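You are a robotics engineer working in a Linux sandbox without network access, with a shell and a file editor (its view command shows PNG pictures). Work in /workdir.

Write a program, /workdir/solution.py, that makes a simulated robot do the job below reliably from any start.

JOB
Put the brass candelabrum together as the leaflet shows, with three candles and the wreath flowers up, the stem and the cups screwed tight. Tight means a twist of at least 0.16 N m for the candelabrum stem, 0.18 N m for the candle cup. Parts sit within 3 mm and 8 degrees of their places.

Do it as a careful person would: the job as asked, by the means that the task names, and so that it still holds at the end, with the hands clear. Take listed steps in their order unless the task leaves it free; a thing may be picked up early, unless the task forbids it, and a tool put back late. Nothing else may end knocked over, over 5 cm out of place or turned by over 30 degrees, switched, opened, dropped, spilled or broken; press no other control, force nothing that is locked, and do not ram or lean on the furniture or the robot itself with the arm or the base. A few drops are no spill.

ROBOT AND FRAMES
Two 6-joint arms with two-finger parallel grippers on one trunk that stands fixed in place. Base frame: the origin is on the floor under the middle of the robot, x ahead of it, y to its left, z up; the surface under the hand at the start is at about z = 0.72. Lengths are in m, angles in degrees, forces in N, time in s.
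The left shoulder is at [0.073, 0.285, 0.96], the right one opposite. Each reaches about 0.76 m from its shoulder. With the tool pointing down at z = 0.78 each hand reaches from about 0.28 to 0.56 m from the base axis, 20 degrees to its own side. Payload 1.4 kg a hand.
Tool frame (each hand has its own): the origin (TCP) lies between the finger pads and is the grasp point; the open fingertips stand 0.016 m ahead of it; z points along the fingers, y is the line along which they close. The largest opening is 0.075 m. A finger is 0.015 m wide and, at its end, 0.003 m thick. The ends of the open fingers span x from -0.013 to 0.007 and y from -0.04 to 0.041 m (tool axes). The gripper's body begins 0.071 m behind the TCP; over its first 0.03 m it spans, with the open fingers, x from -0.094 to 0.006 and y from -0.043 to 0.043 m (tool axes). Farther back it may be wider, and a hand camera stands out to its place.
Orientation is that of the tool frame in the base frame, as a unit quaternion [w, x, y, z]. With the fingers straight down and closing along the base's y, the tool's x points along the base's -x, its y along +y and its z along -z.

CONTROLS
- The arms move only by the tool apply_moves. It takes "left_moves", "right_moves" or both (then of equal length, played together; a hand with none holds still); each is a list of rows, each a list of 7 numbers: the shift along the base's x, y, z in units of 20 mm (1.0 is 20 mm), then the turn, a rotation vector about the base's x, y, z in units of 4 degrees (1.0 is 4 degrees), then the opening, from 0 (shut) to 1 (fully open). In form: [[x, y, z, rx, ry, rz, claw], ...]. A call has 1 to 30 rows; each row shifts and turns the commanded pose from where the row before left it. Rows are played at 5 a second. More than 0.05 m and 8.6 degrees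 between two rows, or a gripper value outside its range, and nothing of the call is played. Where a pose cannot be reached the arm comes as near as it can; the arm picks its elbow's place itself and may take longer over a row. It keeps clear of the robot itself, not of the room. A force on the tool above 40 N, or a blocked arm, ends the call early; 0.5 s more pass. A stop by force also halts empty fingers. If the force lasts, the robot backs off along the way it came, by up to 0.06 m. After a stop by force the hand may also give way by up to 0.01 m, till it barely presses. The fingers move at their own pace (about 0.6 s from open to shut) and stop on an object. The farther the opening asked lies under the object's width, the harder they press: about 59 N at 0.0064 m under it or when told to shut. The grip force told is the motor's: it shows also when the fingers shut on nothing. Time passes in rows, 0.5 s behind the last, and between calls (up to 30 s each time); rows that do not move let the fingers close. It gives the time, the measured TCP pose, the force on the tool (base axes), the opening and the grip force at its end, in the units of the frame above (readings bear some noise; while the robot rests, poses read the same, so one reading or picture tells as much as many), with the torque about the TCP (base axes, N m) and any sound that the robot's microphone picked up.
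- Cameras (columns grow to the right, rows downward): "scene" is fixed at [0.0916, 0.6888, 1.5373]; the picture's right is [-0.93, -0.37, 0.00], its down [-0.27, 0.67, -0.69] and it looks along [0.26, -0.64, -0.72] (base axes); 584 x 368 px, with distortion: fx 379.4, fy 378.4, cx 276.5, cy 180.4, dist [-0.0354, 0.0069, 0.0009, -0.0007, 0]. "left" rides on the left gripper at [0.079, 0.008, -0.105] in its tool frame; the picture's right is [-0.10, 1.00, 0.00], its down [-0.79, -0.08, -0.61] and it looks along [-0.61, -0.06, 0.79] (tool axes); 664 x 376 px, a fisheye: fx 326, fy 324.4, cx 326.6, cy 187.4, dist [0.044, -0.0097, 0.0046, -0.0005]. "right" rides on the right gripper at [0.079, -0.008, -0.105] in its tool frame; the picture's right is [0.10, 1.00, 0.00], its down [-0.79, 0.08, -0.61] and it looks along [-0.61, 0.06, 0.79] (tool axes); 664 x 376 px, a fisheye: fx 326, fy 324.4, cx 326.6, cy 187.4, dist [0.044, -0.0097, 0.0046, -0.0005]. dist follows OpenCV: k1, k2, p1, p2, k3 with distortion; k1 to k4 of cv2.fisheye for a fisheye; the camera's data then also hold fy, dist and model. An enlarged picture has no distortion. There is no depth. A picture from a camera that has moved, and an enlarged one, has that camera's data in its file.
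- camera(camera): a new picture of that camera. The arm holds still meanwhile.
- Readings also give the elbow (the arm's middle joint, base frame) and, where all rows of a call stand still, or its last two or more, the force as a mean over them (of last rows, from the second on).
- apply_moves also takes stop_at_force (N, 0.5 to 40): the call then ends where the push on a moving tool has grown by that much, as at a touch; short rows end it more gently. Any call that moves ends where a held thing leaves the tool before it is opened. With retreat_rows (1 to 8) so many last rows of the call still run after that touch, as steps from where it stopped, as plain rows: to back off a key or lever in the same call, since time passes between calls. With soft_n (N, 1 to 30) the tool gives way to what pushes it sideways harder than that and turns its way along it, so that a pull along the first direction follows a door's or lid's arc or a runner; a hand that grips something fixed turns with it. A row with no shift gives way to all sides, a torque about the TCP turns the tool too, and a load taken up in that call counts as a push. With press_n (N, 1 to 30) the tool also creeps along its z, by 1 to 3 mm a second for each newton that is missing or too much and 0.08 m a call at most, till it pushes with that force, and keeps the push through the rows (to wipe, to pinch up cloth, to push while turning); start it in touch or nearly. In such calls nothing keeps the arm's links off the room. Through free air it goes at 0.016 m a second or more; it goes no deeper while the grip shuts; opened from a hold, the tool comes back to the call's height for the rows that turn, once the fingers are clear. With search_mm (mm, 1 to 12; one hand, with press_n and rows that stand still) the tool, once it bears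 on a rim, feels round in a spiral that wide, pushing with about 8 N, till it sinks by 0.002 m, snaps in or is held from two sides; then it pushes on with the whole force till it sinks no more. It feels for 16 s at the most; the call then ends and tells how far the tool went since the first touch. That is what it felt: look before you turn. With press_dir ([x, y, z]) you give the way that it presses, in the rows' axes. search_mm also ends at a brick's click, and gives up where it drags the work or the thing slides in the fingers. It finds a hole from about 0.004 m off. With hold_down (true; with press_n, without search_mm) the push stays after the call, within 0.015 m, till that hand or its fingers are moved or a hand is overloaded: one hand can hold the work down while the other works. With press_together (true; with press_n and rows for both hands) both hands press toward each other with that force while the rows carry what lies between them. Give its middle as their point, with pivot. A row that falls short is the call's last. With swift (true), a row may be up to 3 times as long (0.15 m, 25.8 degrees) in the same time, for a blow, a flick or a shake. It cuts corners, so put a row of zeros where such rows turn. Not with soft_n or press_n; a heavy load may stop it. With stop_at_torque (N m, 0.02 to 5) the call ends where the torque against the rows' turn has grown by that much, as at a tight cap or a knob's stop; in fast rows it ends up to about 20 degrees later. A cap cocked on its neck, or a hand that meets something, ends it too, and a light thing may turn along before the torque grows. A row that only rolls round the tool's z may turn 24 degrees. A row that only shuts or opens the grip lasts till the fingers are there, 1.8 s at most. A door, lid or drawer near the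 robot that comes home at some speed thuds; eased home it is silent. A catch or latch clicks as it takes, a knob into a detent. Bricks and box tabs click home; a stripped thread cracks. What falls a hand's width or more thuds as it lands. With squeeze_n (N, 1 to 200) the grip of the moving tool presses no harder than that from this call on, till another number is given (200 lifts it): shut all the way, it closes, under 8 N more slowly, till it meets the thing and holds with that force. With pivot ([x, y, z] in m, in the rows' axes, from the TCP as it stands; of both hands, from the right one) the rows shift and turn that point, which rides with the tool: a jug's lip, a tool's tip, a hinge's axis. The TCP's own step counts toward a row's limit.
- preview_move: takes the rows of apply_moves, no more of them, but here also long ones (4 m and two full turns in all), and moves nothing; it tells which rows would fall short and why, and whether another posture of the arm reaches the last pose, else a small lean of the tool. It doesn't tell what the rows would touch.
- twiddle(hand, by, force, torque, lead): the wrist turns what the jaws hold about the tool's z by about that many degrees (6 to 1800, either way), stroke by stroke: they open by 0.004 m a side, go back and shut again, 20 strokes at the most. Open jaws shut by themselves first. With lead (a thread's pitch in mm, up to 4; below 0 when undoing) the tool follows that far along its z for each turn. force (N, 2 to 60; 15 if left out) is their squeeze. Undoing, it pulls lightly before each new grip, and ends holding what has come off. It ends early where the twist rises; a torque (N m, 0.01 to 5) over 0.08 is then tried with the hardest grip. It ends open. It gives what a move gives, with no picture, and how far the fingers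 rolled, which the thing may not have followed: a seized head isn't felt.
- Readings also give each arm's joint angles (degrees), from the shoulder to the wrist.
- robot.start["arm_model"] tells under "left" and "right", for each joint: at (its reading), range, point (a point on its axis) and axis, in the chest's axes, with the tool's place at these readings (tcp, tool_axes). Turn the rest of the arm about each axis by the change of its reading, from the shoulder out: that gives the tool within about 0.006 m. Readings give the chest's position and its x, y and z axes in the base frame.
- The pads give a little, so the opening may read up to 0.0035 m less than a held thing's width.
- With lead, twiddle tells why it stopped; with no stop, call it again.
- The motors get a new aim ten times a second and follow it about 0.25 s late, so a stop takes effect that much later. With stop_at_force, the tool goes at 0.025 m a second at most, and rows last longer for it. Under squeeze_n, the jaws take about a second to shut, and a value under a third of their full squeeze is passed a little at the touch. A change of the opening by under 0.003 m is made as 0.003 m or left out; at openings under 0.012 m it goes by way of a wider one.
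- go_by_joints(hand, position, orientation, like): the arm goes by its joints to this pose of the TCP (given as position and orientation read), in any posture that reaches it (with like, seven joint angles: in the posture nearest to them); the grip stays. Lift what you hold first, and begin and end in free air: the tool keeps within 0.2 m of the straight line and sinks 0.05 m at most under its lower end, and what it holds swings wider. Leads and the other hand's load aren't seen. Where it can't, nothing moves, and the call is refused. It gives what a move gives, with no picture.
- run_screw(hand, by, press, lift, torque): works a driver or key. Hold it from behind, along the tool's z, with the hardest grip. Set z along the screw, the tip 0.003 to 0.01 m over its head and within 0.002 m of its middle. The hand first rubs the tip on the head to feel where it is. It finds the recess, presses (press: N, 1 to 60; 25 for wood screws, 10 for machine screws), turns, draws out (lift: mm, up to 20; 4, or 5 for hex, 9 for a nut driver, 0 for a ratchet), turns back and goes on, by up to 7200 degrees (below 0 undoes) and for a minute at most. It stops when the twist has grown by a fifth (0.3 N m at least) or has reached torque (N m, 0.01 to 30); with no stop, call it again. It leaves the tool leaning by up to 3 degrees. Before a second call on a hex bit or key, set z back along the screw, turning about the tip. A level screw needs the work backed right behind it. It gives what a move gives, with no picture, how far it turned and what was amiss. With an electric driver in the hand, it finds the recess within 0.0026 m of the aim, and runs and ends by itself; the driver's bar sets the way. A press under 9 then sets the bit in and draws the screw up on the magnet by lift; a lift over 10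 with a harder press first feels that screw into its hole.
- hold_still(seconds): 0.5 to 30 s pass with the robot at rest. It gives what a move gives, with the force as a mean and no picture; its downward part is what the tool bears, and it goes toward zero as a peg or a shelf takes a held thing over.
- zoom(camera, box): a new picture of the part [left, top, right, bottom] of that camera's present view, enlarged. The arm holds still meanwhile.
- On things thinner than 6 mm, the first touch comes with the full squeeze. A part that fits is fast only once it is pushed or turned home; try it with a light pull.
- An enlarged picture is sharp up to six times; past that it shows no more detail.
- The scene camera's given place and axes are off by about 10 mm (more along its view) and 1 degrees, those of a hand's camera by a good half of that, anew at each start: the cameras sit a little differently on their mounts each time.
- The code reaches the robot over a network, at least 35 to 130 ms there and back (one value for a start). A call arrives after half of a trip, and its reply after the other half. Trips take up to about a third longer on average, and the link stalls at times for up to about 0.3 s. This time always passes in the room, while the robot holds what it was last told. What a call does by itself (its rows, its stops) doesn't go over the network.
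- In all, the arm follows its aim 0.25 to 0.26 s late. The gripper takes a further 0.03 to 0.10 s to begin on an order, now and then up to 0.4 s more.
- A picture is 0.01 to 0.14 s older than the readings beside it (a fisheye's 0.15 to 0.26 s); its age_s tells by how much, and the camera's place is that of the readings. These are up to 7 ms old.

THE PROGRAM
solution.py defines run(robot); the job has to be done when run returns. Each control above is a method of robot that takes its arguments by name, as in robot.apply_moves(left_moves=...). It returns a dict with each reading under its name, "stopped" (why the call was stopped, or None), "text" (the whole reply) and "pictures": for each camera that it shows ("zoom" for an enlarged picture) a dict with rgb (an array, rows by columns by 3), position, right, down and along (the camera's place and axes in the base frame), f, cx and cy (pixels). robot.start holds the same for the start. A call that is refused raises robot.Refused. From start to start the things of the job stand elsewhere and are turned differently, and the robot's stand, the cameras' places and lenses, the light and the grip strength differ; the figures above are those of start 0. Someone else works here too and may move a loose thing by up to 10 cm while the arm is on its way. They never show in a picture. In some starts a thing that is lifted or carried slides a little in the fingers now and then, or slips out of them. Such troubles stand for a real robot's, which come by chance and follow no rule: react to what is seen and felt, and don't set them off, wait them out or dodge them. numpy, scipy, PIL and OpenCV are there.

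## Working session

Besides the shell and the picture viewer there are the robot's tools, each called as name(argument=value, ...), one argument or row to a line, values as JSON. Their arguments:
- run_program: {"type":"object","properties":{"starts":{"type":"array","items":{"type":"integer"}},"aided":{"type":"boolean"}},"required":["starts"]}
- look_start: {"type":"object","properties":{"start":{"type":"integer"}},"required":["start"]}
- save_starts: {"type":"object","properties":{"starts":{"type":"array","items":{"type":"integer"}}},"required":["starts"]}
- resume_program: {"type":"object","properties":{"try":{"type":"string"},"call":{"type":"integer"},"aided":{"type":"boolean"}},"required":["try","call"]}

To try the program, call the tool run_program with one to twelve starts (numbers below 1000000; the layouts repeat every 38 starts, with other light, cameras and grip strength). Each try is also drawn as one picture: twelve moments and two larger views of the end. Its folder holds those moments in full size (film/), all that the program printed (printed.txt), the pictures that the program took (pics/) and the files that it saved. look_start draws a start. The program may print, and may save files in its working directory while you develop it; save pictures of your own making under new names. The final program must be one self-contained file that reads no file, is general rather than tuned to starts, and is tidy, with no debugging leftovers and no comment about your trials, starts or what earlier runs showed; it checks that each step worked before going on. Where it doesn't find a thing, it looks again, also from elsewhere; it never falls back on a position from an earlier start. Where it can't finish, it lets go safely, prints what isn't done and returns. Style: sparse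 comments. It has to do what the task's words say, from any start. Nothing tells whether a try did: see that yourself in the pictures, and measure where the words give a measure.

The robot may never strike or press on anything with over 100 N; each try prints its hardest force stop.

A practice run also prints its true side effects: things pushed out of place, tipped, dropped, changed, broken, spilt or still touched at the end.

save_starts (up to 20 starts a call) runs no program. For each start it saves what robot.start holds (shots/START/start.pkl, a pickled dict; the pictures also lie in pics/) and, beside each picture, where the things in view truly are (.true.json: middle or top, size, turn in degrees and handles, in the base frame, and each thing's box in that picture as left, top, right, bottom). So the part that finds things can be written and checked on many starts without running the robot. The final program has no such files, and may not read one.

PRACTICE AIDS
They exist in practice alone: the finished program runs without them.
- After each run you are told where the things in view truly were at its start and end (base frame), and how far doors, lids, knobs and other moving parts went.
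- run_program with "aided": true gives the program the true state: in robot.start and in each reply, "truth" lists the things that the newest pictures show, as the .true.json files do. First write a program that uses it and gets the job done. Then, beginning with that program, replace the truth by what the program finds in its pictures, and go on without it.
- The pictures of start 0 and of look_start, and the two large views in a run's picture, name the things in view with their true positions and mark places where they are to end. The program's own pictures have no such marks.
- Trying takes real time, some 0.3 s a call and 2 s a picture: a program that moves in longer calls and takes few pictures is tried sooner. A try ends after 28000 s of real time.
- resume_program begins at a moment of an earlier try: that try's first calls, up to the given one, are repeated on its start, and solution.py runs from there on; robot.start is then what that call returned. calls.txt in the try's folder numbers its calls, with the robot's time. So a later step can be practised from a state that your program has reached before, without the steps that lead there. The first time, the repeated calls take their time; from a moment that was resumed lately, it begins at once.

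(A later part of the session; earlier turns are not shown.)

```bash
cd /workdir && cat src/c_parts.py src/d_plan.py
```

```text
# ---------------------------------------------------------------- shapes

def ring(centre, axis, radius, n):
    a = np.arange(n) * 2 * np.pi / n
    return np.asarray(centre, float) + radius * heading(a) @ swing(Z, axis).T


def lathe(profile, at=(0, 0, 0), n=48):
    """Convex pieces of a turned shape; the profile lists (radius, height) in mm."""
    rings = [ring(at + z * Z, Z, r, n) * MM for r, z in profile]
    return [np.vstack(pair) for pair in zip(rings, rings[1:])]


def tube(path, radius):
    path = np.array(path, float)
    return [np.vstack([ring(end, b - a, radius, 16) for end in (a, b)]) * MM for a, b in zip(path, path[1:])]


def torus(radius, wide, high, n=20):
    section = heading(np.arange(12) * np.pi / 6) @ [wide * X, high * Z, Y] + [radius, 0, high]
    cuts = [section @ turn(Z * k * 2 * np.pi / n).T * MM for k in range(n + 1)]
    return [np.vstack(pair) for pair in zip(cuts, cuts[1:])]


def block(*spans):
    return np.array(list(itertools.product(*spans)), float) * MM


SPAN = 88 * MM
BRANCH = [(12, 11), (22.9, 10.8), (28.6, 8.3), (32.1, 3.2), (39.6, -25), (43.3, -31.1), (50.8, -35), (79, -37.4), (85.4, -34.9),
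          (88, -28.8), (88, -18)]
SHAPES = {
    "foot": lathe([(61.5, 0), (62, 1), (62, 3), (59, 4.5), (34, 7), (32, 11), (18, 17.5), (12, 22), (13, 24)], n=96)
    + lathe([(3.8, 24), (3.8, 34.5), (3.1, 36)]),
    "stem": lathe([(13, 0), (13, 5), (8, 12), (9, 19), (14.5, 27.5), (14.5, 43), (7.5, 60), (7.5, 66), (13, 70), (13, 73)])
    + lathe([(3.7, 73), (3.7, 102.5), (3, 104)]),
    "cup": lathe([(10, 0), (10, 8), (13.5, 13), (13.5, 33), (14.8, 36)]),
    "pan": lathe([(12, 0), (20.6, 1), (23.7, 2.6), (26.9, 9.3)]),
    "candle": lathe([(11, 0), (11, 100), (9.6, 108), (2, 115)]),
    "wreath": torus(47, 12, 10.5),
    "cross": lathe([(11, 0), (13, 2.5), (13, 17), (11, 20)]) + [
        piece for s in (1, -1) for piece in tube([(s * x, 0, z) for x, z in BRANCH], 4.5)
        + lathe([(4.7, -18.5), (11, -10), (11, -4)], s * SPAN / MM * X)
        + lathe([(3.8, -4), (3.8, 5.5), (3, 7)], s * SPAN / MM * X)],
}


class Part:
    """A part; p is the middle of its underside and the third column of rot its axis."""

    def __init__(self, kind, p, rot=np.eye(3), shape=None):
        self.kind, self.p, self.rot, self.shape = kind, np.array(p, float), rot, shape or SHAPES[kind]

    @property
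    def axis(self):
        return self.rot[:, 2]

    @property
    def height(self):
        return self.shape[-1][:, 2].max() if self.kind != "cross" else 0.02

    def at(self, height):
        return self.p + self.axis * height

    def pieces(self):
        return [self.p + piece @ self.rot.T for piece in self.shape]

    @property
    def middle(self):
        return self.at(self.height / 2)

    def copy(self):
        return Part(self.kind, self.p, self.rot, self.shape)

    def within(self, p, rot):
        """The part as seen from a frame."""
        return Part(self.kind, (self.p - p) @ rot, rot.T @ self.rot)

    def place(self, local, p, rot):
        self.p, self.rot = p + rot @ local.p, rot @ local.rot


def finger_pieces(gap):
    """Convex pieces of both fingers in the tool's frame."""
    levels = [(14, -4, 3), (-15, -25, 7), (-38, -47, 16), (-52, -95, 22), (-70, -95, 26)]
    rims = [block((back, 8.5), (0, thick), (z,)) for z, back, thick in levels]
    return [(np.vstack(pair) + Y * gap / 2) * [1, s, 1] for s in (1, -1) for pair in zip(rims, rims[1:])]


PALM = [block((-97, 8.5), (-46, 46), (-102, -70)), block((-100, -12), (-32, 32), (-200, -102)),
        block((-12, 80), (-16, 16), (-136, -121))]
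CAMERA_BODY = np.array([[x, y, z] for x, z in [(69, -122), (89, -100), (123, -130), (101, -150)] for y in (-24, 24)]) * MM


def hand_pieces(p, rot, gap, own=False):
    return [p + piece @ rot.T for piece in finger_pieces(gap) + (PALM[:1] if own else PALM + [CAMERA_BODY])]


def blocked(eye, points, hulls, margin):
    """Which points are hidden from the eye behind convex hulls grown by the margin."""
    out = np.zeros(len(points), bool)
    for planes in hulls:
        here = planes[:, :3] @ eye + planes[:, 3] - margin
        slope = (points - eye) @ planes[:, :3].T
        t = -here / np.where(np.abs(slope) < 1e-12, 1e-12, slope)
        out |= np.maximum(np.where(slope < 0, t, 0).max(1), 0) < np.minimum(np.where(slope >= 0, t, 1).min(1), 1)
    return out


# ---------------------------------------------------------------- fitting outlines

def balanced(view):
    """The picture with the tablecloth's colour cast taken out."""
    if not hasattr(view, "_balanced"):
        image = cv2.GaussianBlur(view.rgb.astype(np.float32), (0, 0), 0.7)
        small = image[::4, ::4].reshape(-1, 3)
        pale = small[(small[:, 2] > 0.62 * small[:, 0]) & (small[:, 2] > 0.5 * np.percentile(small[:, 2], 97))]
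        white = np.median(pale / (pale[:, 1:2] + 1), axis=0) if len(pale) > 300 else np.array([1.06, 1, 0.92])
        view._balanced = image / (white / white[1]).astype(np.float32)
    return view._balanced


def yellowness(colour):
    return (colour[..., 1] - colour[..., 2]) / (colour[..., 1] + 25)


def leafy(colour):
    return (colour[..., 1] > 1.1 * colour[..., 0]) & (yellowness(colour) > 0.15)


def paint(mask, pixels, value=1):
    hull = cv2.convexHull(np.clip(pixels, -9000, 9000).astype(np.float32))
    cv2.fillConvexPoly(mask, np.round(hull * 16).astype(np.int32), value, cv2.LINE_8, 4)


def outline(view, pieces, others=(), pitch=4.0):
    """Points on the outline of convex pieces: their places, pixels, outward normals and pieces."""
    mask = np.zeros(view.size[::-1], np.uint8)
    every = [*pieces, *others]
    first = np.cumsum([0] + [len(piece) for piece in every])
    corners = np.vstack(every)
    flat = view.project(corners)
    shown = np.minimum.reduceat((corners - view.p) @ view.rot[:, 2], first[:-1]) > 0.03
    shown &= ((np.maximum.reduceat(flat, first[:-1]) > 0) & (np.minimum.reduceat(flat, first[:-1]) < view.size)).all(1)
    found = [np.zeros((0, 6))]
    for i in np.flatnonzero(shown):
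        pixels = flat[first[i]:first[i + 1]]
        paint(mask, pixels)
        if i < len(pieces):
            order = cv2.convexHull(pixels.astype(np.float32), returnPoints=False).ravel()
            order = np.r_[order, order[0]]
            edges, rim = np.diff(pixels[order], axis=0), every[i][order]
            run = np.r_[0, np.cumsum(norm(edges))]
            at = np.arange(pitch / 2, run[-1], pitch)
            k = np.searchsorted(run, at, "right") - 1
            points = rim[k] + ((at - run[k]) / norm(edges[k]))[:, None] * (rim[k + 1] - rim[k])
            found.append(np.c_[points, unit(edges[k, ::-1] * [1, -1]), np.full(len(k), i)])
    found = np.vstack(found)
    pixels, normals = view.project(found[:, :3]), found[:, 3:5]
    free = view.inside(pixels, 5)
    for out in (1.2, 2.5, 4):
        u = np.clip(np.round(pixels + out * normals).astype(int), 0, view.size - 1)
        free &= mask[u[:, 1], u[:, 0]] == 0
    return found[free, :3], pixels[free], normals[free], found[free, 5].astype(int)


def find_edges(view, pixels, normals, reach):
    """How far along each normal the part's edge lies, and how clear it is."""
    steps = np.arange(-reach - 4, reach + 5)
    colour = sample(balanced(view), pixels[:, None] + steps[:, None] * normals[:, None])
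    own = np.clip((yellowness(colour) - 0.04) / 0.4, 0, 1)
    w = 3 if view.k is None else 2
    box = ndimage.uniform_filter1d(own, 3, axis=1)
    inner, outer = np.roll(box, w, 1), np.roll(box, -w, 1)
    slope = norm(np.gradient(colour, axis=1)) / (colour.max(-1) + 60)
    score = (inner - outer + np.minimum(slope * 2.5, 0.6) * (1 - outer))[:, 4:-4]
    rows = np.arange(len(pixels))
    k = (score * (1 - 0.4 * (steps[4:-4] / reach) ** 2)).argmax(1)
    near = k[:, None] + 4 + np.arange(-2, 3)
    peak = norm(np.gradient(colour, axis=1))[rows[:, None], near] ** 3 + 1e-6
    return (steps[near] * peak).sum(1) / peak.sum(1), np.clip((score[rows, k] - 0.15) / 0.45, 0, 1)


def spread_of(shift, rise, lean, spin):
    return np.diag(np.square([shift, shift, rise, lean, lean, spin]))


def leeway(shifts):
    """The covariance of the poses of views that may each be off by some distance."""
    return np.diag(np.outer(shifts, [1, 1, 1, 3, 3, 3]).ravel() ** 2)


Match = collections.namedtuple("Match", "shares covariance surprise")


def fit(parts, views, spreads, others=(), search=0.006, rounds=9, loose=None, start=0.0):
    """Moves the parts until their outlines match the views.

    The spreads are the covariances of the parts' shifts and turns along the base's axes, loose that of the views;
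    the pose that suits a view best is left in its "fitted". Returns the share of each outline that matched,
    the covariance that the well matched views leave, and how unlikely the whole move is.
    """
    n, m = len(parts), len(views)
    loose = leeway([5e-4] * m) if loose is None else loose
    prior = np.linalg.inv(linalg.block_diag(*spreads, loose))
    x = np.r_[np.zeros(6 * n) + start, np.zeros(6 * m)]
    homes = [(k.p, k.rot) for k in (*parts, *views)]
    pivots = [part.middle for part in parts] + [v.p for v in views]
    owners = np.repeat(np.arange(n), [len(part.shape) for part in parts])
    fixed = [piece for other in others for piece in other.pieces()]

    def move():
        for k, thing in enumerate((*parts, *views)):
            spin = turn(x[6 * k + 3:6 * k + 6])
            thing.p, thing.rot = pivots[k] + x[6 * k:6 * k + 3] + spin @ (homes[k][0] - pivots[k]), spin @ homes[k][1]

    for it in range(rounds):
        move()
        rows, matched, total, known = [np.zeros((0, len(x) + 4))], np.zeros(n), np.zeros(n), prior.copy()
        pieces = [piece for part in parts for piece in part.pieces()]
        for j, v in enumerate(views):
            *rim, source = outline(v, pieces, fixed, 4.0 if v.k is None else 2.5)
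            owner = np.where(blocked(v.p, rim[0], v.hands, 0.0012) | (norm(rim[0] - v.p) > 0.6), n, owners[source])
            for i in np.flatnonzero(np.bincount(owner, minlength=n)[:n] >= 6):
                points, pixels, normals = (a[owner == i] for a in rim)
                pull = np.stack([((v.project(points + 1e-4 * e) - pixels) * normals).sum(1) / 1e-4 for e in np.eye(3)], 1)
                per_metre = np.median(norm(pull))
                reach, noise = int(np.clip(search * 0.62 ** it * per_metre, 3, 60)), 0.5 + per_metre * 1e-4
                shift, clear = find_edges(v, pixels, normals, reach)
                jac = np.zeros((len(points), len(x)))
                for k, sign in ((i, 1), (n + j, -1)):
                    jac[:, 6 * k:6 * k + 6] = sign * np.c_[pull, np.cross(points - pivots[k] - x[6 * k:6 * k + 3], pull)]
                rows.append(np.c_[jac, shift, clear, np.full((len(points), 2), [noise, reach])])
                good = (np.abs(shift) < 1.6 * noise) & (clear > 0.15)
                matched[i], total[i] = matched[i] + good.sum(), total[i] + len(good)
                if it == rounds - 1 and good.mean() > 0.45:
                    known += jac[good].T @ jac[good] / (noise * 6) ** 2
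        rows = np.vstack(rows)
        jac, (shift, clear, noise, reach) = rows[:, :-4], rows[:, -4:].T
        step = np.zeros(len(x))
        for scale in (0.6, 0.3, 0.15):
            weight = clear / (1 + ((shift - jac @ step) / np.maximum(noise, scale * reach)) ** 2) / (noise * 2.5) ** 2
            step = np.linalg.solve(jac.T * weight @ jac + prior, jac.T @ (weight * shift) - prior @ x)
        x += step
    move()
    for v, (p, rot) in zip(views, homes[n:]):
        v.fitted, v.p, v.rot = (v.p, v.rot), p, rot
    return Match(matched / np.maximum(total, 25), np.linalg.inv(known), np.sqrt(x @ prior @ x))


def seek(parts, views, spreads, others=(), loose=None, needed=(0,)):
    """Like fit, but starts anew from farther off while one of the needed parts matches poorly."""
    rng, spread = np.random.default_rng(0), linalg.block_diag(*spreads)
    best = None
    for attempt in range(10):
        trials = [part.copy() for part in parts]
        start = 2 * rng.multivariate_normal(np.zeros(len(spread)), spread) * (attempt > 1)
        match = fit(trials, views, spreads, others, 0.01 if attempt else 0.005, loose=loose, start=start)
        merit = match.shares[list(needed)].sum() - 0.012 * match.surprise
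        if best is None or merit > best[0] + 0.04:
            best = merit, match, trials, [v.fitted for v in views]
        if best[1].shares[list(needed)].min() > 0.6:
            break
    for v, pose in zip(views, best[3]):
        v.fitted = pose
    for part, found in zip(parts, best[2]):
        part.p, part.rot = found.p, found.rot
    return best[1]


FLOWERS = ring(Z * 0.0205, Z, 0.0515, 10)


def flowers_in(view, wreath):
    """The bright patches that stand alone on the wreath, as points at the flowers' height."""
    steps = np.arange(-0.072, 0.072, 0.0005)
    plane = wreath.at(FLOWERS[0, 2]) + np.stack(np.meshgrid(steps, steps), -1) @ wreath.rot[:, :2].T
    pixels = view.project(plane)
    red, green, _ = np.moveaxis(sample(balanced(view), pixels), -1, 0)
    bright = (red > 0.97 * green) & (green > 0.38 * np.percentile(balanced(view)[::8, ::8, 1], 80)) | ~view.inside(pixels, 2)
    labels, count = ndimage.label(ndimage.binary_opening(ndimage.binary_closing(bright, iterations=2, border_value=1), iterations=2))
    patches = [plane[labels == k] for k in range(1, count + 1)]
    found = np.reshape([p.mean(0) for p in patches if 160 < len(p) < 700 and norm(p - p.mean(0)).max() < 0.01], (-1, 3))
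    return found[np.abs(norm(found - wreath.at(FLOWERS[0, 2])) - 0.0515) < 0.011]


def fit_flowers(wreath, views, spread):
    """Moves the wreath until its flowers match the views; returns how many did."""
    found = [flowers_in(v, wreath) for v in views]
    eyes, found = np.repeat([v.p for v in views], [len(f) for f in found], 0), np.vstack(found)
    if len(found) < 3:
        return 0
    local = (found - wreath.p) @ wreath.rot
    rot = wreath.rot @ turn(Z * np.angle(np.exp(10j * np.arctan2(local[:, 1], local[:, 0])).sum()) / 10)
    flowers = FLOWERS[norm(wreath.p + FLOWERS @ rot.T - found[:, None]).argmin(1)] @ rot.T

    def misses(x):
        return np.cross(wreath.p + x[:3] + flowers @ turn(x[3:]).T - eyes, unit(found - eyes)) / 0.0008

    x = optimize.least_squares(lambda x: np.r_[misses(x).ravel(), x / np.r_[np.sqrt(np.diag(spread)[:5]), 1]], np.zeros(6), loss="soft_l1", x_scale=1e-3).x
    matched = (norm(misses(x)) < 3).sum()
    if matched >= 3:
        wreath.p, wreath.rot = wreath.p + x[:3], turn(x[3:]) @ rot
    return matched


# ---------------------------------------------------------------- keeping clear

Solid = collections.namedtuple("Solid", "centre rot half round")


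def box(centre, half, rot=np.eye(3)):
    return Solid(np.array(centre, float), rot, np.array(half, float), False)


def drum(a, b, radius):
    return Solid((a + b) / 2, swing(Z, (b - a) * np.sign((b - a)[2] + 1e-9)), np.array([radius, radius, norm(b - a) / 2]), True)


BULK = {
    "foot": [(62, 0, 6), (34, 6, 12), (28, 12, 15), (22, 15, 18), (16, 18, 24), (4, 24, 36)],
    "stem": [(14.5, 0, 50), (13, 50, 75), (4, 75, 104)],
    "cup": [(11, 0, 9), (14.8, 9, 36)],
    "pan": [(26.7, 0, 11)],
    "candle": [(11, 0, 113), (2, 113, 123)],
    "wreath": [(60, 0, 21)],
    "cross": [(13, 0, 20)],
}
FRAME = [box((0, 0, 0.84), (0.165, 0.432, 0.055)), drum(np.array([-0.04, 0, 0.89]), np.array([-0.04, 0, 1.7]), 0.05)]


def solids_of(part):
    solids = [drum(part.at(a * MM), part.at(b * MM), r * MM) for r, a, b in BULK[part.kind]]
    if part.kind == "wreath":
        solids = [drum(p, p + 0.021 * part.axis, 0.016) for p in ring(part.p, part.axis, 0.046, 14)]
    if part.kind == "cross":
        solids += [box(part.at(0.003), np.array([40, 7, 13]) * MM, part.rot), box(part.at(-0.026), np.array([93, 7, 16]) * MM, part.rot)]
        for end in (part.p + s * SPAN * part.rot[:, 0] for s in (1, -1)):
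            solids += [drum(end + a * MM * part.axis, end + b * MM * part.axis, r * MM) for r, a, b in [(12, -19, -4), (4, -4, 8)]]
    return solids


def distance(points, solids, cap=0.03):
    """From each point to the nearest solid, up to the cap."""
    flat = points.reshape(-1, 3)
    out = np.full(len(flat), cap)
    columns = np.ascontiguousarray(flat.T, np.float32)
    low, high = columns.min(1), columns.max(1)
    for s in solids:
        reach = np.abs(s.rot) @ s.half + cap
        if (s.centre - reach > high).any() or (s.centre + reach < low).any():
            continue
        near = np.flatnonzero(np.abs(columns[1] - np.float32(s.centre[1])) < reach[1])
        for k in (0, 2):
            near = near[np.abs(columns[k, near] - s.centre[k]) < reach[k]]
        d = np.abs((flat[near] - s.centre) @ s.rot)
        d = np.c_[np.hypot(d[:, 0], d[:, 1]), d[:, 2]] - s.half[1:] if s.round else d - s.half
        out[near] = np.minimum(out[near], norm(np.maximum(d, 0)) + np.minimum(d.max(1), 0))
    return out.reshape(points.shape[:-1])


def finger_skin():
    depth, back, thick = np.array([(-70, -95, 26), (-52, -95, 22), (-47, -66, 19), (-38, -47, 16), (-15, -25, 7), (0, -14, 5), (15, -4, 3)]).T
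    points = []
    for z in (15, 7, -1, -10, -20, -30, -39, -47, -52, -68):
        x0 = np.interp(z, depth, back)
        xs = np.linspace(x0, 8, int((8 - x0) / (8 - z / 6)) + 2)
        points += [(x, y, z, 1 + (15 - z) / 20) for x in xs for y in (0, np.interp(z, depth, thick))]
    return np.array(points) * MM


def palm_skin():
    points = [*CAMERA_BODY, *CAMERA_BODY[::2] * [1, 0, 1]]
    for piece in PALM:
        low, high = piece.min(0), piece.max(0)
        grid = np.array(list(itertools.product(*[np.linspace(a, b, int((b - a) / 0.03) + 2) for a, b in zip(low, high)])))
        points += list(grid[(np.isclose(grid, low) | np.isclose(grid, high)).any(1)])
    return np.c_[points, np.full(len(points), 0.006)]


FINGER_SKIN, PALM_SKIN = finger_skin(), palm_skin()


def hand_skin(gap, held=None):
    """Points on the hand, and on a part given in the tool's frame, each with the room it needs."""
    finger = FINGER_SKIN + [0, gap / 2, 0, 0]
    skin = [finger, finger * [1, -1, 1, 1], PALM_SKIN]
    if held is not None:
        points = np.vstack([np.linspace(*np.split(piece, 2), 9).reshape(-1, 3) for piece in held.pieces()])
        points = points[np.unique(np.round(points / 0.012), axis=0, return_index=True)[1]]
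        skin.append(np.c_[points, np.zeros(len(points))])
    return np.vstack(skin)


def links(arm, q):
    """Middle points along the arm's links, and their radii."""
    p, rot, points, axes = arm.chain.frames(q)
    wrist = p - rot @ [0.044, 0, 0.1663]
    fore = points[..., 3, :] - points[..., 2, :]
    knee = points[..., 2, :] + 0.2 * fore + 0.05 * unit(np.cross(fore, axes[..., 2, :]))
    return np.stack([points[..., 1, :], points[..., 2, :], knee, points[..., 3, :], wrist], -2), [0.05, 0.05, 0.046, 0.044]


def arm_solids(arm, q=None, grown=0.008):
    q = arm.q if q is None else q
    p, rot = arm.chain.pose(q)
    joints, radii = links(arm, q)
    solids = [drum(a - r * 0.7 * unit(b - a), b + r * 0.7 * unit(b - a), r + grown) for a, b, r in zip(joints, joints[1:], radii)]
    for piece in finger_pieces(arm.gap) + PALM + [CAMERA_BODY]:
        solids.append(box(p + rot @ (piece.min(0) + piece.max(0)) / 2, np.ptp(piece, axis=0) / 2 + grown, rot))
    return solids


def clearance(arm, q, solids, skin, table=True):
    """How much room each posture leaves between the arm and the solids; the fingertips may ignore the table."""
    q = np.asarray(q)

    def spread(posture):
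        p, rot = arm.chain.pose(posture)
        return p[..., None, :] + skin[:, :3] @ np.swapaxes(rot, -1, -2)

    points = spread(q)
    room = np.minimum(distance(points, solids), points[..., 2] - TABLE + (0 if table else skin[:, 3] < 0.0025))
    if points[..., 0].min() < 0.22:
        room = np.minimum(room, distance(spread(q - arm.zero), FRAME))
    joints, _ = links(arm, q)
    beads = np.concatenate([np.linspace(joints[..., k, :], joints[..., k + 1, :], n, axis=-2) for k, n in [(1, 2), (2, 7), (3, 3)]], -2)
    return np.minimum((room - skin[:, 3]).min(-1), np.minimum(distance(beads, [*solids, *FRAME], 0.08), beads[..., 2] - TABLE).min(-1) - 0.05)


def strain(q, room):
    """How awkward postures are."""
    return 0.3 * norm((q - EASY) * [0.5, 0.5, 0.7, 0.5, 0.9, 0.6]) + np.clip(1 - room / (14 * DEG), 0, 2) ** 2


EASY = np.array([15, 25, 95, 55, 90, 0]) * DEG


def route(arm, goal, solids, skin, room=0.018):
    """Waypoints to a posture that keep clear of the solids, or None."""
    rng = np.random.default_rng(0)
    ends = np.array([arm.q, goal])
    least = np.minimum(clearance(arm, ends, solids, skin) - 0.002, room)
    p, rot = arm.chain.pose(ends)
    shifts = np.r_[[Z * h for h in (0.04, 0.09, 0.16, 0.24)], rng.normal([-0.04, 0, 0.1], 0.06, (16, 3))]
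    lifted, reach = arm.solve(p[:, None] + shifts, np.broadcast_to(rot[:, None], (2, len(shifts), 3, 3)))
    between = ends[0] + rng.random((40, 1)) * (ends[1] - ends[0]) + rng.normal([0, -0.35, -0.1, 0, 0, 0], 0.3, (40, 6))
    spare = np.vstack([lifted[reach > 2 * DEG], np.clip(between, LOW + 5 * DEG, HIGH - 5 * DEG), PARK])
    nodes = np.vstack([ends, spare[clearance(arm, spare, solids, skin) > room]])
    at = arm.chain.pose(nodes)[0]
    cost = norm(at[:, None] - at) + 0.1 * norm(nodes[:, None] - nodes) + 0.05
    checked = set()
    for _ in range(150):
        length, before = sparse.csgraph.dijkstra(np.where(np.isinf(cost), 0, cost), indices=0, return_predecessors=True)
        if np.isinf(length[1]):
            break
        chain = [1]
        while chain[-1]:
            chain.append(before[chain[-1]])
        for i, j in set(zip(chain, chain[1:])) - checked:
            path = np.linspace(nodes[i], nodes[j], int(cost[i, j] / 0.018) + 2)
            away = norm(arm.chain.pose(path)[0][:, None] - p)
            if (clearance(arm, path, solids, skin) < np.minimum((least + 0.25 * away).min(1), room)).any():
                cost[i, j] = cost[j, i] = np.inf
                break
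            checked.add((i, j))
        else:
            return nodes[chain[-2::-1]]
    return route(arm, goal, solids, skin, room / 2) if room > 0.006 else None


def viewpoints(arm, target, solids, skin, elevations, rng, n=6000):
    """Postures from which the hand's camera sees the target, with the directions it looks in."""
    bearing, elevation, away = rng.uniform(-np.pi, np.pi, n), rng.uniform(*elevations, n) * DEG, rng.uniform(0.17, 0.38, n)
    along = heading(bearing) * np.cos(elevation)[:, None] - Z * np.sin(elevation)[:, None]
    own = unit(np.c_[rng.uniform(-0.3, 0.3, n), rng.uniform(-0.38, -0.24, n), np.ones(n)])
    rot = turn(along * rng.uniform(-np.pi, np.pi, (n, 1))) @ swing(own, along) @ arm.eye_rot.T
    q, room = arm.solve(target - along * away[:, None] - rot @ arm.eye, rot)
    cost = strain(q, room) + 4 * away
    k = np.flatnonzero(room > 3 * DEG)
    if len(k):
        k = k[clearance(arm, q[k], solids, skin) > 0.016]
    return q[k], along[k], cost[k]


def in_sight(eyes, points, solids):
    """The share of the points that each eye sees past the solids."""
    toward = eyes[:, None] - points
    beads = points[:, None] + toward[:, :, None] * np.linspace(0.05, 0.9, 24)[:, None] ** 1.3
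    return (distance(beads, solids, 0.004).min(-1) > 0.001).mean(1)


def rate(arm, p, rot, solids, skin, extra=0.0, rise=0.04, most=240):
    """The cost of each tool pose that is to be reached from above: infinite where it can't be."""
    q, room = arm.solve(p + np.linspace(0, rise, int(rise / 0.045) + 2)[:, None, None] * Z, rot)
    room = room.min(0)
    first = np.where(room > 2 * DEG, strain(q[0], room) + extra, np.inf)
    order = np.argsort(first)[:np.isfinite(first).sum()]
    cost = np.full(len(p), np.inf)
    for start in range(0, len(order), most):
        k = order[start:start + most]
        k = k[clearance(arm, q[0, k], solids, skin) > -0.0045]
        if len(k):
            free = np.minimum(clearance(arm, q[0, k], solids, skin, table=False), clearance(arm, q[1:, k], solids, skin).min(0))
            cost[k] = np.where(free > -0.0045, first[k] + 0.7 * np.maximum(1 - free / 0.007, 0) ** 2 - 700 * np.minimum(free, 0), np.inf)
        if (cost < first[order[start]] + 1).sum() > most / 12:
            break
    return cost
```

```bash
cd /workdir && cat src/e_find.py src/f_hands.py
```

```text
# ---------------------------------------------------------------- finding the things

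CELL = 0.002
GRID = np.stack(np.meshgrid(np.arange(0.11, 0.76, CELL), np.arange(-0.62, 0.7, CELL), TABLE, indexing="ij"), -1)[:, :, 0]
GOLD, GREEN, WOOD, CLOTH = range(4)
COUNTS = {"foot": 1, "wreath": 1, "cross": 1, "stem": 1, "candle": 3, "pan": 3, "cup": 3}
SIZES = {"foot": 0.062, "stem": 0.055, "wreath": 0.06, "cross": 0.1, "pan": 0.028, "cup": 0.024, "candle": 0.06}
# Per kind and whether it lies: the height it rests at, the slices (mm) that show it, the step of the turns tried.
POSES = {
    ("foot", False): (0.0, (5,), 360), ("wreath", False): (0.0, (14,), 360), ("cross", False): (0.062, (26, 52, 72), 4),
    ("stem", True): (0.0145, (14,), 8), ("stem", False): (0.0, (14, 52, 72), 360), ("pan", False): (0.0, (8,), 360),
    ("candle", True): (0.011, (14,), 8), ("candle", False): (0.006, (52, 95), 360),
    ("cup", True): (0.0145, (14,), 15), ("cup", False): (0.0, (14, 26), 360),
}


def lying(yaw):
    along = heading(np.asarray(yaw, float))
    return np.stack([Z + 0 * along, np.cross(along, Z), along], -1)


def lies(part):
    return bool(abs(part.axis[2]) < 0.5)


def flipped(part):
    """The part turned end for end."""
    return Part(part.kind, part.at(part.height), part.rot * [1, -1, -1])


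def at_rest(part, shift=0.005):
    return spread_of(shift, 3e-4, 0.003, 0.2 if part.kind == "cross" or part.axis[2] < 0.98 else 1e-3)


def footprint(pieces, corner=GRID[0, 0], size=GRID.shape[:2]):
    mask = np.zeros(size, np.uint8)
    for piece in pieces:
        paint(mask, (piece - corner)[:, 1::-1] / CELL)
    return mask > 0


def patches(mask, least):
    labels, count = ndimage.label(mask)
    return [cells for cells in (GRID[labels == k] for k in range(1, count + 1)) if len(cells) >= least]


def box_around(cells, height):
    centre, size, yaw = cv2.minAreaRect(np.float32(cells[:, :2]))
    return box([*centre, TABLE + height / 2], np.r_[np.add(size, CELL), height] / 2, turn(Z * yaw * DEG))


class Scan:
    """Level slices above the table: in each cell the share of the views that show gold, green, wood or cloth."""

    def __init__(self, views, hidden, screens=(), doubt=5e-4):
        self.views, self.doubt, self.layers, self.slices = views, doubt, [], {}
        for v in views:
            image = balanced(v)
            red, green, blue = np.moveaxis(image, -1, 0)
            white, yellow, leaf = np.percentile(blue[::4, ::4], 80), yellowness(image), leafy(image)
            wood = (red > 1.13 * green) & (green < 0.6 * white) & ((yellow < 0.25) | (red > 1.6 * green))
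            covered = hidden[v.hand].astype(np.uint8)
            for piece in screens:
                if ((piece - v.p) @ v.rot[:, 2]).min() > 0.03:
                    paint(covered, v.project(piece))
            seen = cv2.dilate(covered, np.ones((7, 7), np.uint8)) == 0
            seen[[0, -1]] = seen[:, [0, -1]] = False
            colours = np.stack([(yellow > 0.25) & ~leaf, leaf, wood, (np.abs(yellow) < 0.07) & (blue > 0.5 * white)], -1)
            self.layers.append(((colours & seen[..., None]).astype(np.uint8) * 255, seen.astype(np.uint8) * 255))
        self.wood = patches(ndimage.binary_opening(self.slice(8)[..., WOOD] > 0.55, iterations=3), 150)

    def slice(self, mm):
        if mm not in self.slices:
            total, count = np.zeros(GRID.shape[:2] + (4,), np.float32), np.zeros(GRID.shape[:2], np.float32)
            for v, (colours, seen) in zip(self.views, self.layers):
                points = GRID + Z * mm * MM
                far = norm(points - v.p)
                near = (far < 0.6) & (v.p[2] - points[..., 2] > 0.35 * far)
                pixels = v.project(points[near])
                total[near] += sample(colours, pixels)
                count[near] += sample(seen, pixels)
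            self.slices[mm] = total / np.maximum(count, 500)[..., None]
        return self.slices[mm]

    def guesses(self, kind, flat):
        """The places where the slices look most like a part at rest, each with its likeness."""
        height, levels, step = POSES[kind, flat]
        n = int(SIZES[kind] / CELL) + 8
        yaws = np.arange(0, 360 if kind == "stem" else 180, step) * DEG
        models = [Part(kind, Z * height, lying(yaw) if flat else turn(Z * yaw)) for yaw in yaws]
        likeness = np.zeros((len(yaws),) + GRID.shape[:2], np.float32)
        for model, score in zip(models, likeness):
            model.p[:2] -= model.middle[:2]
            for mm in levels:
                cut = [piece for piece in model.pieces() if piece[:, 2].min() <= mm * MM <= piece[:, 2].max()]
                inside = footprint(cut, -np.full(3, n * CELL), (2 * n + 1,) * 2)
                away = ndimage.distance_transform_edt(~inside)
                band = (away > 1.5) & (away < 4.5)
                image = np.ascontiguousarray(self.slice(mm)[..., GREEN if kind == "wreath" else GOLD])
                score += cv2.filter2D(image, -1, np.float32(inside / inside.sum() - band / band.sum())) / len(levels)
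        best = likeness.max(0)
        for i, j in np.argwhere((best == ndimage.maximum_filter(best, 15)) & (best > 0.25)):
            model = models[likeness[:, i, j].argmax()]
            yield float(best[i, j]), Part(kind, GRID[i, j] + model.p, model.rot)

    def nearest(self, part):
        def cost(v):
            hidden = not v.inside(v.project(part.middle), 15) or blocked(v.p, part.middle[None], v.hands, 0.002)[0]
            return norm(v.p - part.middle) + 0.15 * (1 - unit(v.p - part.middle)[2]) + hidden

        return sorted(self.views, key=cost)[:6]

    def propped(self, part):
        """Whether a small part may be leaning on a wooden holder."""
        return (part.kind == "pan" or lies(part)) and any(norm((cells - part.middle)[:, :2]).min() < 0.036 for cells in self.wood)

    def check(self, guess, others):
        """The pose near a guess that fits the views best, and how well it does."""
        views = self.nearest(guess)
        if guess.kind == "wreath":
            return (0.8 if fit_flowers(guess, views, at_rest(guess)) >= 3 else 0.4), guess
        others = [other for other in others if norm(other.middle - guess.middle) < 0.16]
        starts = [guess, flipped(guess)] if guess.kind == "cup" or guess.kind == "candle" and lies(guess) else [guess]
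        trials = [(part, at_rest(part), 0.0 if part.axis[2] > -0.5 else 0.05) for part in starts]
        if self.propped(guess):
            trials += [(Part(part.kind, part.p + Z * 0.004, part.rot), spread_of(0.005, 0.005, 0.2, 0.2), 0.06) for part in starts]
        loose = leeway([self.doubt] * len(views))
        scores = [fit([part], views, [spread], others, 0.005, 7, loose).shares[0] - handicap for part, spread, handicap in trials]
        log("   check", guess.kind, np.round(scores, 2), trials[np.argmax(scores)][0].middle)
        return max(scores), trials[np.argmax(scores)][0]

    def parts(self, wanted, known=()):
        """Up to so many loose parts of each kind."""
        found = []
        guesses = [pair for kind, flat in POSES if wanted[kind] for pair in self.guesses(kind, flat)]
        for likeness, guess in sorted(guesses, key=lambda pair: -pair[0] - 3 * SIZES[pair[1].kind]):
            solids = [solid for part in (*found, *known) for solid in solids_of(part)]
            if sum(part.kind == guess.kind for part in found) < wanted[guess.kind] and distance(guess.middle, solids) > 0.004:
                score, part = self.check(guess, [*found, *known])
                log("  guess", guess.kind, round(likeness, 2), round(score, 2))
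                if score > 0.35 and likeness + score > 1.05:
                    found.append(part)
        return found

    def near_edge(self):
        """How far ahead the table begins, on the right and on the left."""
        cloth = self.slice(0)[..., CLOTH]
        return [GRID[(cloth[:, np.abs(GRID[0, :, 1] - y) < 0.15].mean(1) > 0.4).argmax(), 0, 0] for y in (-0.27, 0.27)]

    def holders(self, parts):
        """Solids for the wooden things; their heights follow from what they hold."""
        crosses = [part for part in parts if part.kind == "cross"]
        solids = [drum(cross.at(-0.06), cross.at(0.016), 0.012) for cross in crosses]
        for cells in self.wood:
            slab = box_around(cells, 0.2)
            if any(part.kind == "candle" and distance(part.p + Z * 0.02, [slab]) < -0.008 for part in parts):
                solids.append(box_around(cells, 0.026))
            elif any(norm((cells - cross.p)[:, :2]).max() < 0.1 for cross in crosses):
                solids.append(box_around(cells, 0.012))
            else:
                solids.append(box_around(cells, 0.008 if slab.centre[1] < 0.25 else 0.13))
        return solids

    def clutter(self, parts):
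        """Solids for the yellow things that are none of the parts."""
        known = ndimage.binary_dilation(footprint([piece for part in parts for piece in part.pieces()]), iterations=3)
        known |= ndimage.binary_dilation(footprint([piece for part in parts for piece in part.pieces() if piece[:, 2].max() > TABLE + 0.04]), iterations=6)
        solids, standing = [], ~known
        for mm, top in ((14, 0.024), (26, 0.045), (52, 0.07), (72, 0.095), (95, 0.14)):
            standing = standing & (self.slice(mm)[..., GOLD] > 0.75)
            solids += [box_around(cells, top) for cells in patches(standing, 12 if mm < 20 else 40)]
            standing = ndimage.binary_dilation(standing, iterations=3) & ~known
        return solids


def leaflet(points):
    """A solid for the leaflet, which leans back and bears most of the points found above the table."""
    points = points[(points[:, 2] > TABLE + 0.025) & (norm(points - [0.65, 0.25, 0.85]) < 0.4)]
    rots = turn(np.outer(np.arange(-30, 30, 0.5) * DEG, Z)) @ turn(Y * 30 * DEG)
    depths = points @ rots[:, :, 0].T
    on = np.abs(depths - np.median(depths, 0)) < 0.004
    k = on.sum(0).argmax()
    own = points[on[:, k]] @ rots[k]
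    centre = rots[k] @ (own.min(0) + own.max(0)) / 2
    return box(centre + rots[k][:, 2] * (0.85 - centre[2]) / rots[k][2, 2], (0.007, np.ptp(own[:, 1]) / 2 + 0.05, 0.165), rots[k])


def surroundings(edges, parts):
    """Solids for the neighbours' easels across the table, and for what stands on both sides."""
    rot = turn(Z * (edges[0] - edges[1]) / 0.54)
    ys = [part.middle[1] for part in parts]
    return [box(rot @ (np.mean(edges) + 0.605, 0, TABLE), (0.2, 1, 0.012), rot),
            box(rot @ (np.mean(edges) + 0.628, 0, 0.85), (0.2, 1, 0.14), rot),
            box((0.5, min(min(ys) - 0.06, -0.46) - 0.3, 0.74), (0.4, 0.3, 0.035)),
            box((0.5, max(max(ys) + 0.12, 0.5) + 0.3, 0.78), (0.3, 0.3, 0.07))]


def recalibrate(arms, views, parts, effect, covariance):
    """Improves the calibration by the outlines of parts that rest at known heights."""
    covariance = 9 * covariance
    doubt = effect @ covariance @ effect.T + leeway([4e-4] * len(views))
    fit(parts, views, [at_rest(part, 0.01) for part in parts], rounds=7, loose=doubt)
    moved = np.concatenate([np.r_[v.fitted[0] - v.p, turn_of(v.fitted[1] @ v.rot.T)] for v in views])
    correct(arms, views, covariance @ effect.T @ np.linalg.solve(doubt, moved))


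# ---------------------------------------------------------------- handling

Grip = collections.namedtuple("Grip", "height width force opening release")
GRIPS = {
    "foot": Grip(0.041, 0.008, 60, 0.028, 0.02), "stem": Grip(0.036, 0.029, 60, 0.044, 0.041),
    "wreath": Grip(0.01, 0.02, 8, 0.04, 0.028), "cross": Grip(0.013, 0.026, 60, 0.046, 0.038),
    "pan": Grip(0.012, 0.0515, 60, 0.068, 0.065), "cup": Grip(0.023, 0.027, 60, 0.043, 0.039),
    "candle": Grip(0.08, 0.022, 18, 0.04, 0.034),
}
WREATH_WALL = 0.046
YAWS = np.arange(-180, 180, 10) * DEG
Plan = collections.namedtuple("Plan", "cost arm hold goal")


def grasps(part):
    """Tool poses that grip a part across its axis, and what speaks against each."""
    frame = part.rot
    if part.kind != "cross" and part.axis[2] < 0.98:
        frame = np.c_[unit(Z - part.axis * part.axis[2]), unit(np.cross(part.axis, Z)), part.axis]
    spins = np.array([0, np.pi]) if part.kind == "cross" else YAWS
    tilts = np.arange(-150, 151, 5 if lies(part) or part.kind == "cross" else 10) * DEG
    spin, tilt = (a.ravel() for a in np.meshgrid(spins, tilts))
    rot = frame @ downward(spin, tilt)
    keep = (rot[:, 2, 2] < -np.cos(61 * DEG)) & (np.abs(rot[:, 2, 1]) < np.sin(36 * DEG))
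    rot, tilt = rot[keep], tilt[keep]
    p = np.tile(part.at(GRIPS[part.kind].height), (len(rot), 1))
    if part.kind == "wreath":
        p = np.vstack([p + s * WREATH_WALL * rot[:, :, 1] for s in (1, -1)])
        rot, tilt = np.vstack([rot @ turn(X * s * 14 * DEG) for s in (1, -1)]), np.r_[tilt, tilt]
        p = p - 0.007 * rot[:, :, 2]
    tips = hand_skin(GRIPS[part.kind].width + 0.006)
    floor = max(TABLE, part.p[2] + {"pan": -0.001, "foot": 0.0265}.get(part.kind, -1))
    lift = np.maximum(floor + 0.0005 - p[:, 2] - (rot[:, 2] @ tips[tips[:, 2] > 0, :3].T).min(1), 0)
    roll = np.abs(rot[:, 2, 1])
    against = 2 * roll + 4 * roll ** 2 + 30 * lift + (0 if lies(part) else 0.3 * np.abs(tilt))
    return p - rot[:, :, 2] * (lift / -rot[:, 2, 2])[:, None], rot, np.where(lift < 0.009, against, np.inf)


def tool_for(hold, p, rot):
    """The tool poses that bring a held part to the given poses."""
    tool = rot @ hold.rot.T
    return p - tool @ hold.p, tool


class Hands:
    """Both arms, with what is known of the things around them."""

    def __init__(self, robot):
        self.arms = left, right = Arm(robot, "left"), Arm(robot, "right")
        left.other, right.other = right, left
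        self.parts, self.fixtures, self.clutter = [], [], []
        self.rng = np.random.default_rng(0)
        self.setbacks = 0

    def solids(self, arm, skip=(), other=None):
        parts = [solid for part in self.parts if part not in (*skip, arm.part) for solid in solids_of(part)]
        return self.fixtures + self.clutter + parts + arm_solids(arm.other, other)

    def travel(self, arm, goal, rest=1):
        if np.abs(goal - arm.q).max() < 2 * DEG:
            return
        stops = route(arm, goal, self.solids(arm), hand_skin(arm.gap, arm.hold))
        if stops is None:
            raise Trouble(f"the {arm.hand} arm finds no clear way")
        pace = 0.6 if arm.part and arm.part.kind == "foot" else 1.0
        path = np.vstack([arm.sweep(b, a, pace) for a, b in zip([arm.q, *stops], stops)])
        stopped = arm.follow(path, rest=rest)
        if stopped:
            raise Trouble(f"the {arm.hand} arm was {stopped}")

    def park(self, arm):
        self.travel(arm, PARK, rest=0)

    def watch(self, arm, points, elevations, skip=(), prefer=None):
        """Brings a hand's camera to where it sees the points, if it can."""
        solids, skin = self.solids(arm), hand_skin(arm.gap, arm.hold)
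        q, along, cost = viewpoints(arm, points.mean(0), solids, skin, elevations, self.rng)
        if not len(q):
            return
        p, rot = arm.chain.pose(q)
        cost = cost + 3 * (1 - in_sight(p + rot @ arm.eye, points, self.solids(arm, skip))) + 0.05 * norm(q - arm.q)
        for k in np.argsort(cost + (prefer(along) if prefer else 0))[:3]:
            if route(arm, q[k], solids, skin) is not None:
                log("  watch", arm.hand, np.round(along[k], 2), round(cost[k], 2))
                return self.travel(arm, q[k], rest=2)

    def plan(self, part, p, rot, extra=0.0, rise=0.04):
        """The cheapest way to grip a part and bring it to one of the given poses, or None."""
        plans = []
        tool_p, tool_rot, against = grasps(part)
        against = against + 0.4 * self.setbacks * self.rng.random(len(against))
        for arm in self.arms:
            cost = rate(arm, tool_p, tool_rot, self.solids(arm, other=PARK), hand_skin(GRIPS[part.kind].opening), against, most=1000)
            holds = {}
            for k in np.argsort(cost)[:np.isfinite(cost).sum()]:
                hold = part.within(tool_p[k], tool_rot[k])
                holds.setdefault((*np.round(hold.axis * 30), round(hold.p[1] / 0.04)), (cost[k], hold))
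            if not holds:
                continue
            holds = list(holds.values())
            tools = (np.concatenate(a) for a in zip(*[tool_for(hold, p, rot) for _, hold in holds]))
            before = np.concatenate([np.broadcast_to(c + extra, len(p)) for c, _ in holds])
            cost = rate(arm, *tools, self.solids(arm, [part], PARK), hand_skin(GRIPS[part.kind].release), before, rise)
            k, j = divmod(cost.argmin(), len(p))
            if np.isfinite(cost.min()):
                plans.append(Plan(cost.min(), arm, holds[k][1], Part(part.kind, p[j], rot[j])))
        return min(plans, key=lambda plan: plan.cost, default=None)

    def refine(self, part, view):
        """Corrects the pose of a part that is at rest."""
        trial = part.copy()
        if part.kind == "wreath":
            points = ring(part.at(0.014), part.axis, 0.044, 60)
            pixels = view.project(points)
            seen = view.inside(pixels) & ~blocked(view.p, points, view.hands, 0.003)
            score = (leafy(sample(balanced(view), pixels)) & seen).sum() / max(seen.sum(), 1) - 0.15
            flowers = fit_flowers(trial, [view], at_rest(part))
            log("  flowers", flowers)
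        else:
            near = [other for other in self.parts if other is not part and norm(other.p - part.p) < 0.2]
            score, = seek([trial], [view], [at_rest(part)], near).shares
        log("  refine", part.kind, round(score, 2), (trial.middle - part.middle) * 1e3)
        if score < 0.4:
            raise Lost(f"the {part.kind} is not where it was")
        part.p, part.rot = trial.p, trial.rot

    def pick(self, arm, part, hold):
        """Grips and lifts a part; returns False if it lies so differently that a new plan is needed."""
        grip = GRIPS[part.kind]
        self.park(arm.other)
        arm.grip(GRIPS[part.kind].opening)
        p, rot = tool_for(hold, part.p, part.rot)
        top = max(piece[:, 2].max() for piece in part.pieces())
        for rise in (np.clip(top + 0.026 - p[2], 0.04, 0.07), 0.04):
            q, room = arm.solve(p + Z * rise, rot)
            if room > DEG and clearance(arm, q, self.solids(arm), hand_skin(arm.gap)) > 0.002:
                break
        self.travel(arm, q, rest=2)
        before = part.copy()
        self.refine(part, arm.zoom(part.middle, SIZES[part.kind] + 0.015))
        if norm(part.middle - before.middle) > 0.006 or angle(part.axis, before.axis) > 10 * DEG:
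            return False
        p, rot = tool_for(hold, part.p, swing(before.axis, part.axis) @ before.rot if part.kind == "wreath" else part.rot)
        if arm.move(p, rot, step=0.012, rest=1, free=False):
            raise Lost(f"the hand met something on its way to the {part.kind}")
        if norm(arm.p - p) > 0.0025:
            arm.move(p, rot, rest=1, free=False)
        log("pick", part.kind, arm.hand, (arm.p - p) * 1e3, "tilt", np.round(angle(hold.axis, -Z) / DEG), hold.p)
        if norm(arm.p - p) < 0.006:
            arm.grip(0, grip.force)
            arm.wait(3)
        log("  gap", arm.gap, arm.grip_force)
        if not -0.004 < arm.gap - grip.width < (0.011 if part.kind == "wreath" else 0.004) or arm.opening:
            raise Lost(f"the fingers missed the {part.kind}")
        seen = part.within(*arm.pose)
        spin = swing(seen.axis, seen.axis * [1, part.kind == "wreath", 1])
        centre = seen.at(grip.height) * [1, 0, 1] + Y * hold.at(grip.height)[1]
        arm.part, arm.origin = part, part.copy()
        arm.hold = Part(part.kind, centre - spin @ seen.axis * grip.height, spin @ seen.rot)
        arm.move(p + Z * 0.04, rot, step=0.01, rest=1)
        return True

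    def bring(self, arm, goal, rise):
        """Carries the held part to above its goal."""
        q, room = arm.solve(*tool_for(arm.hold, goal.p + Z * rise, goal.rot))
        if room < -DEG:
            raise Trouble(f"the {arm.hand} arm can't bring the {goal.kind} to its place")
        self.travel(arm, q)

    def let_go(self, arm):
        part, arm.part, arm.hold = arm.part, None, None
        arm.follow(arm.q, free=False)
        arm.grip(max(GRIPS[part.kind].release, arm.gap + 0.008))
        self.withdraw(arm)

    def withdraw(self, arm):
        """Takes the hand up and away from what is near its fingers."""
        p, rot = arm.pose
        ways = []
        for way, far in itertools.product((Z, unit(Z - rot[:, 2]), -rot[:, 2]), (0.045, 0.025)):
            path = arm.line(p + way * far, rot, 0.012)
            if path is not None:
                free = np.minimum(clearance(arm, path, self.solids(arm), hand_skin(arm.gap, arm.hold)), 0.012)
                ways.append((-free.mean() - 0.1 * far, len(ways), path))
        if ways:
            arm.follow(min(ways)[2], rest=1)

    def set_down(self, arm, goal):
        part = arm.part
        self.bring(arm, goal, 0.035)
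        arm.move(*tool_for(arm.hold, goal.p + Z * 0.006, goal.rot), step=0.01)
        arm.move(*tool_for(arm.hold, goal.p - Z * 0.002, goal.rot), step=0.004, rest=1, free=False)
        rest = Part(part.kind, [*part.p[:2], goal.p[2]], swing(part.axis, goal.axis) @ part.rot)
        self.let_go(arm)
        part.p, part.rot = rest.p, rest.rot
```

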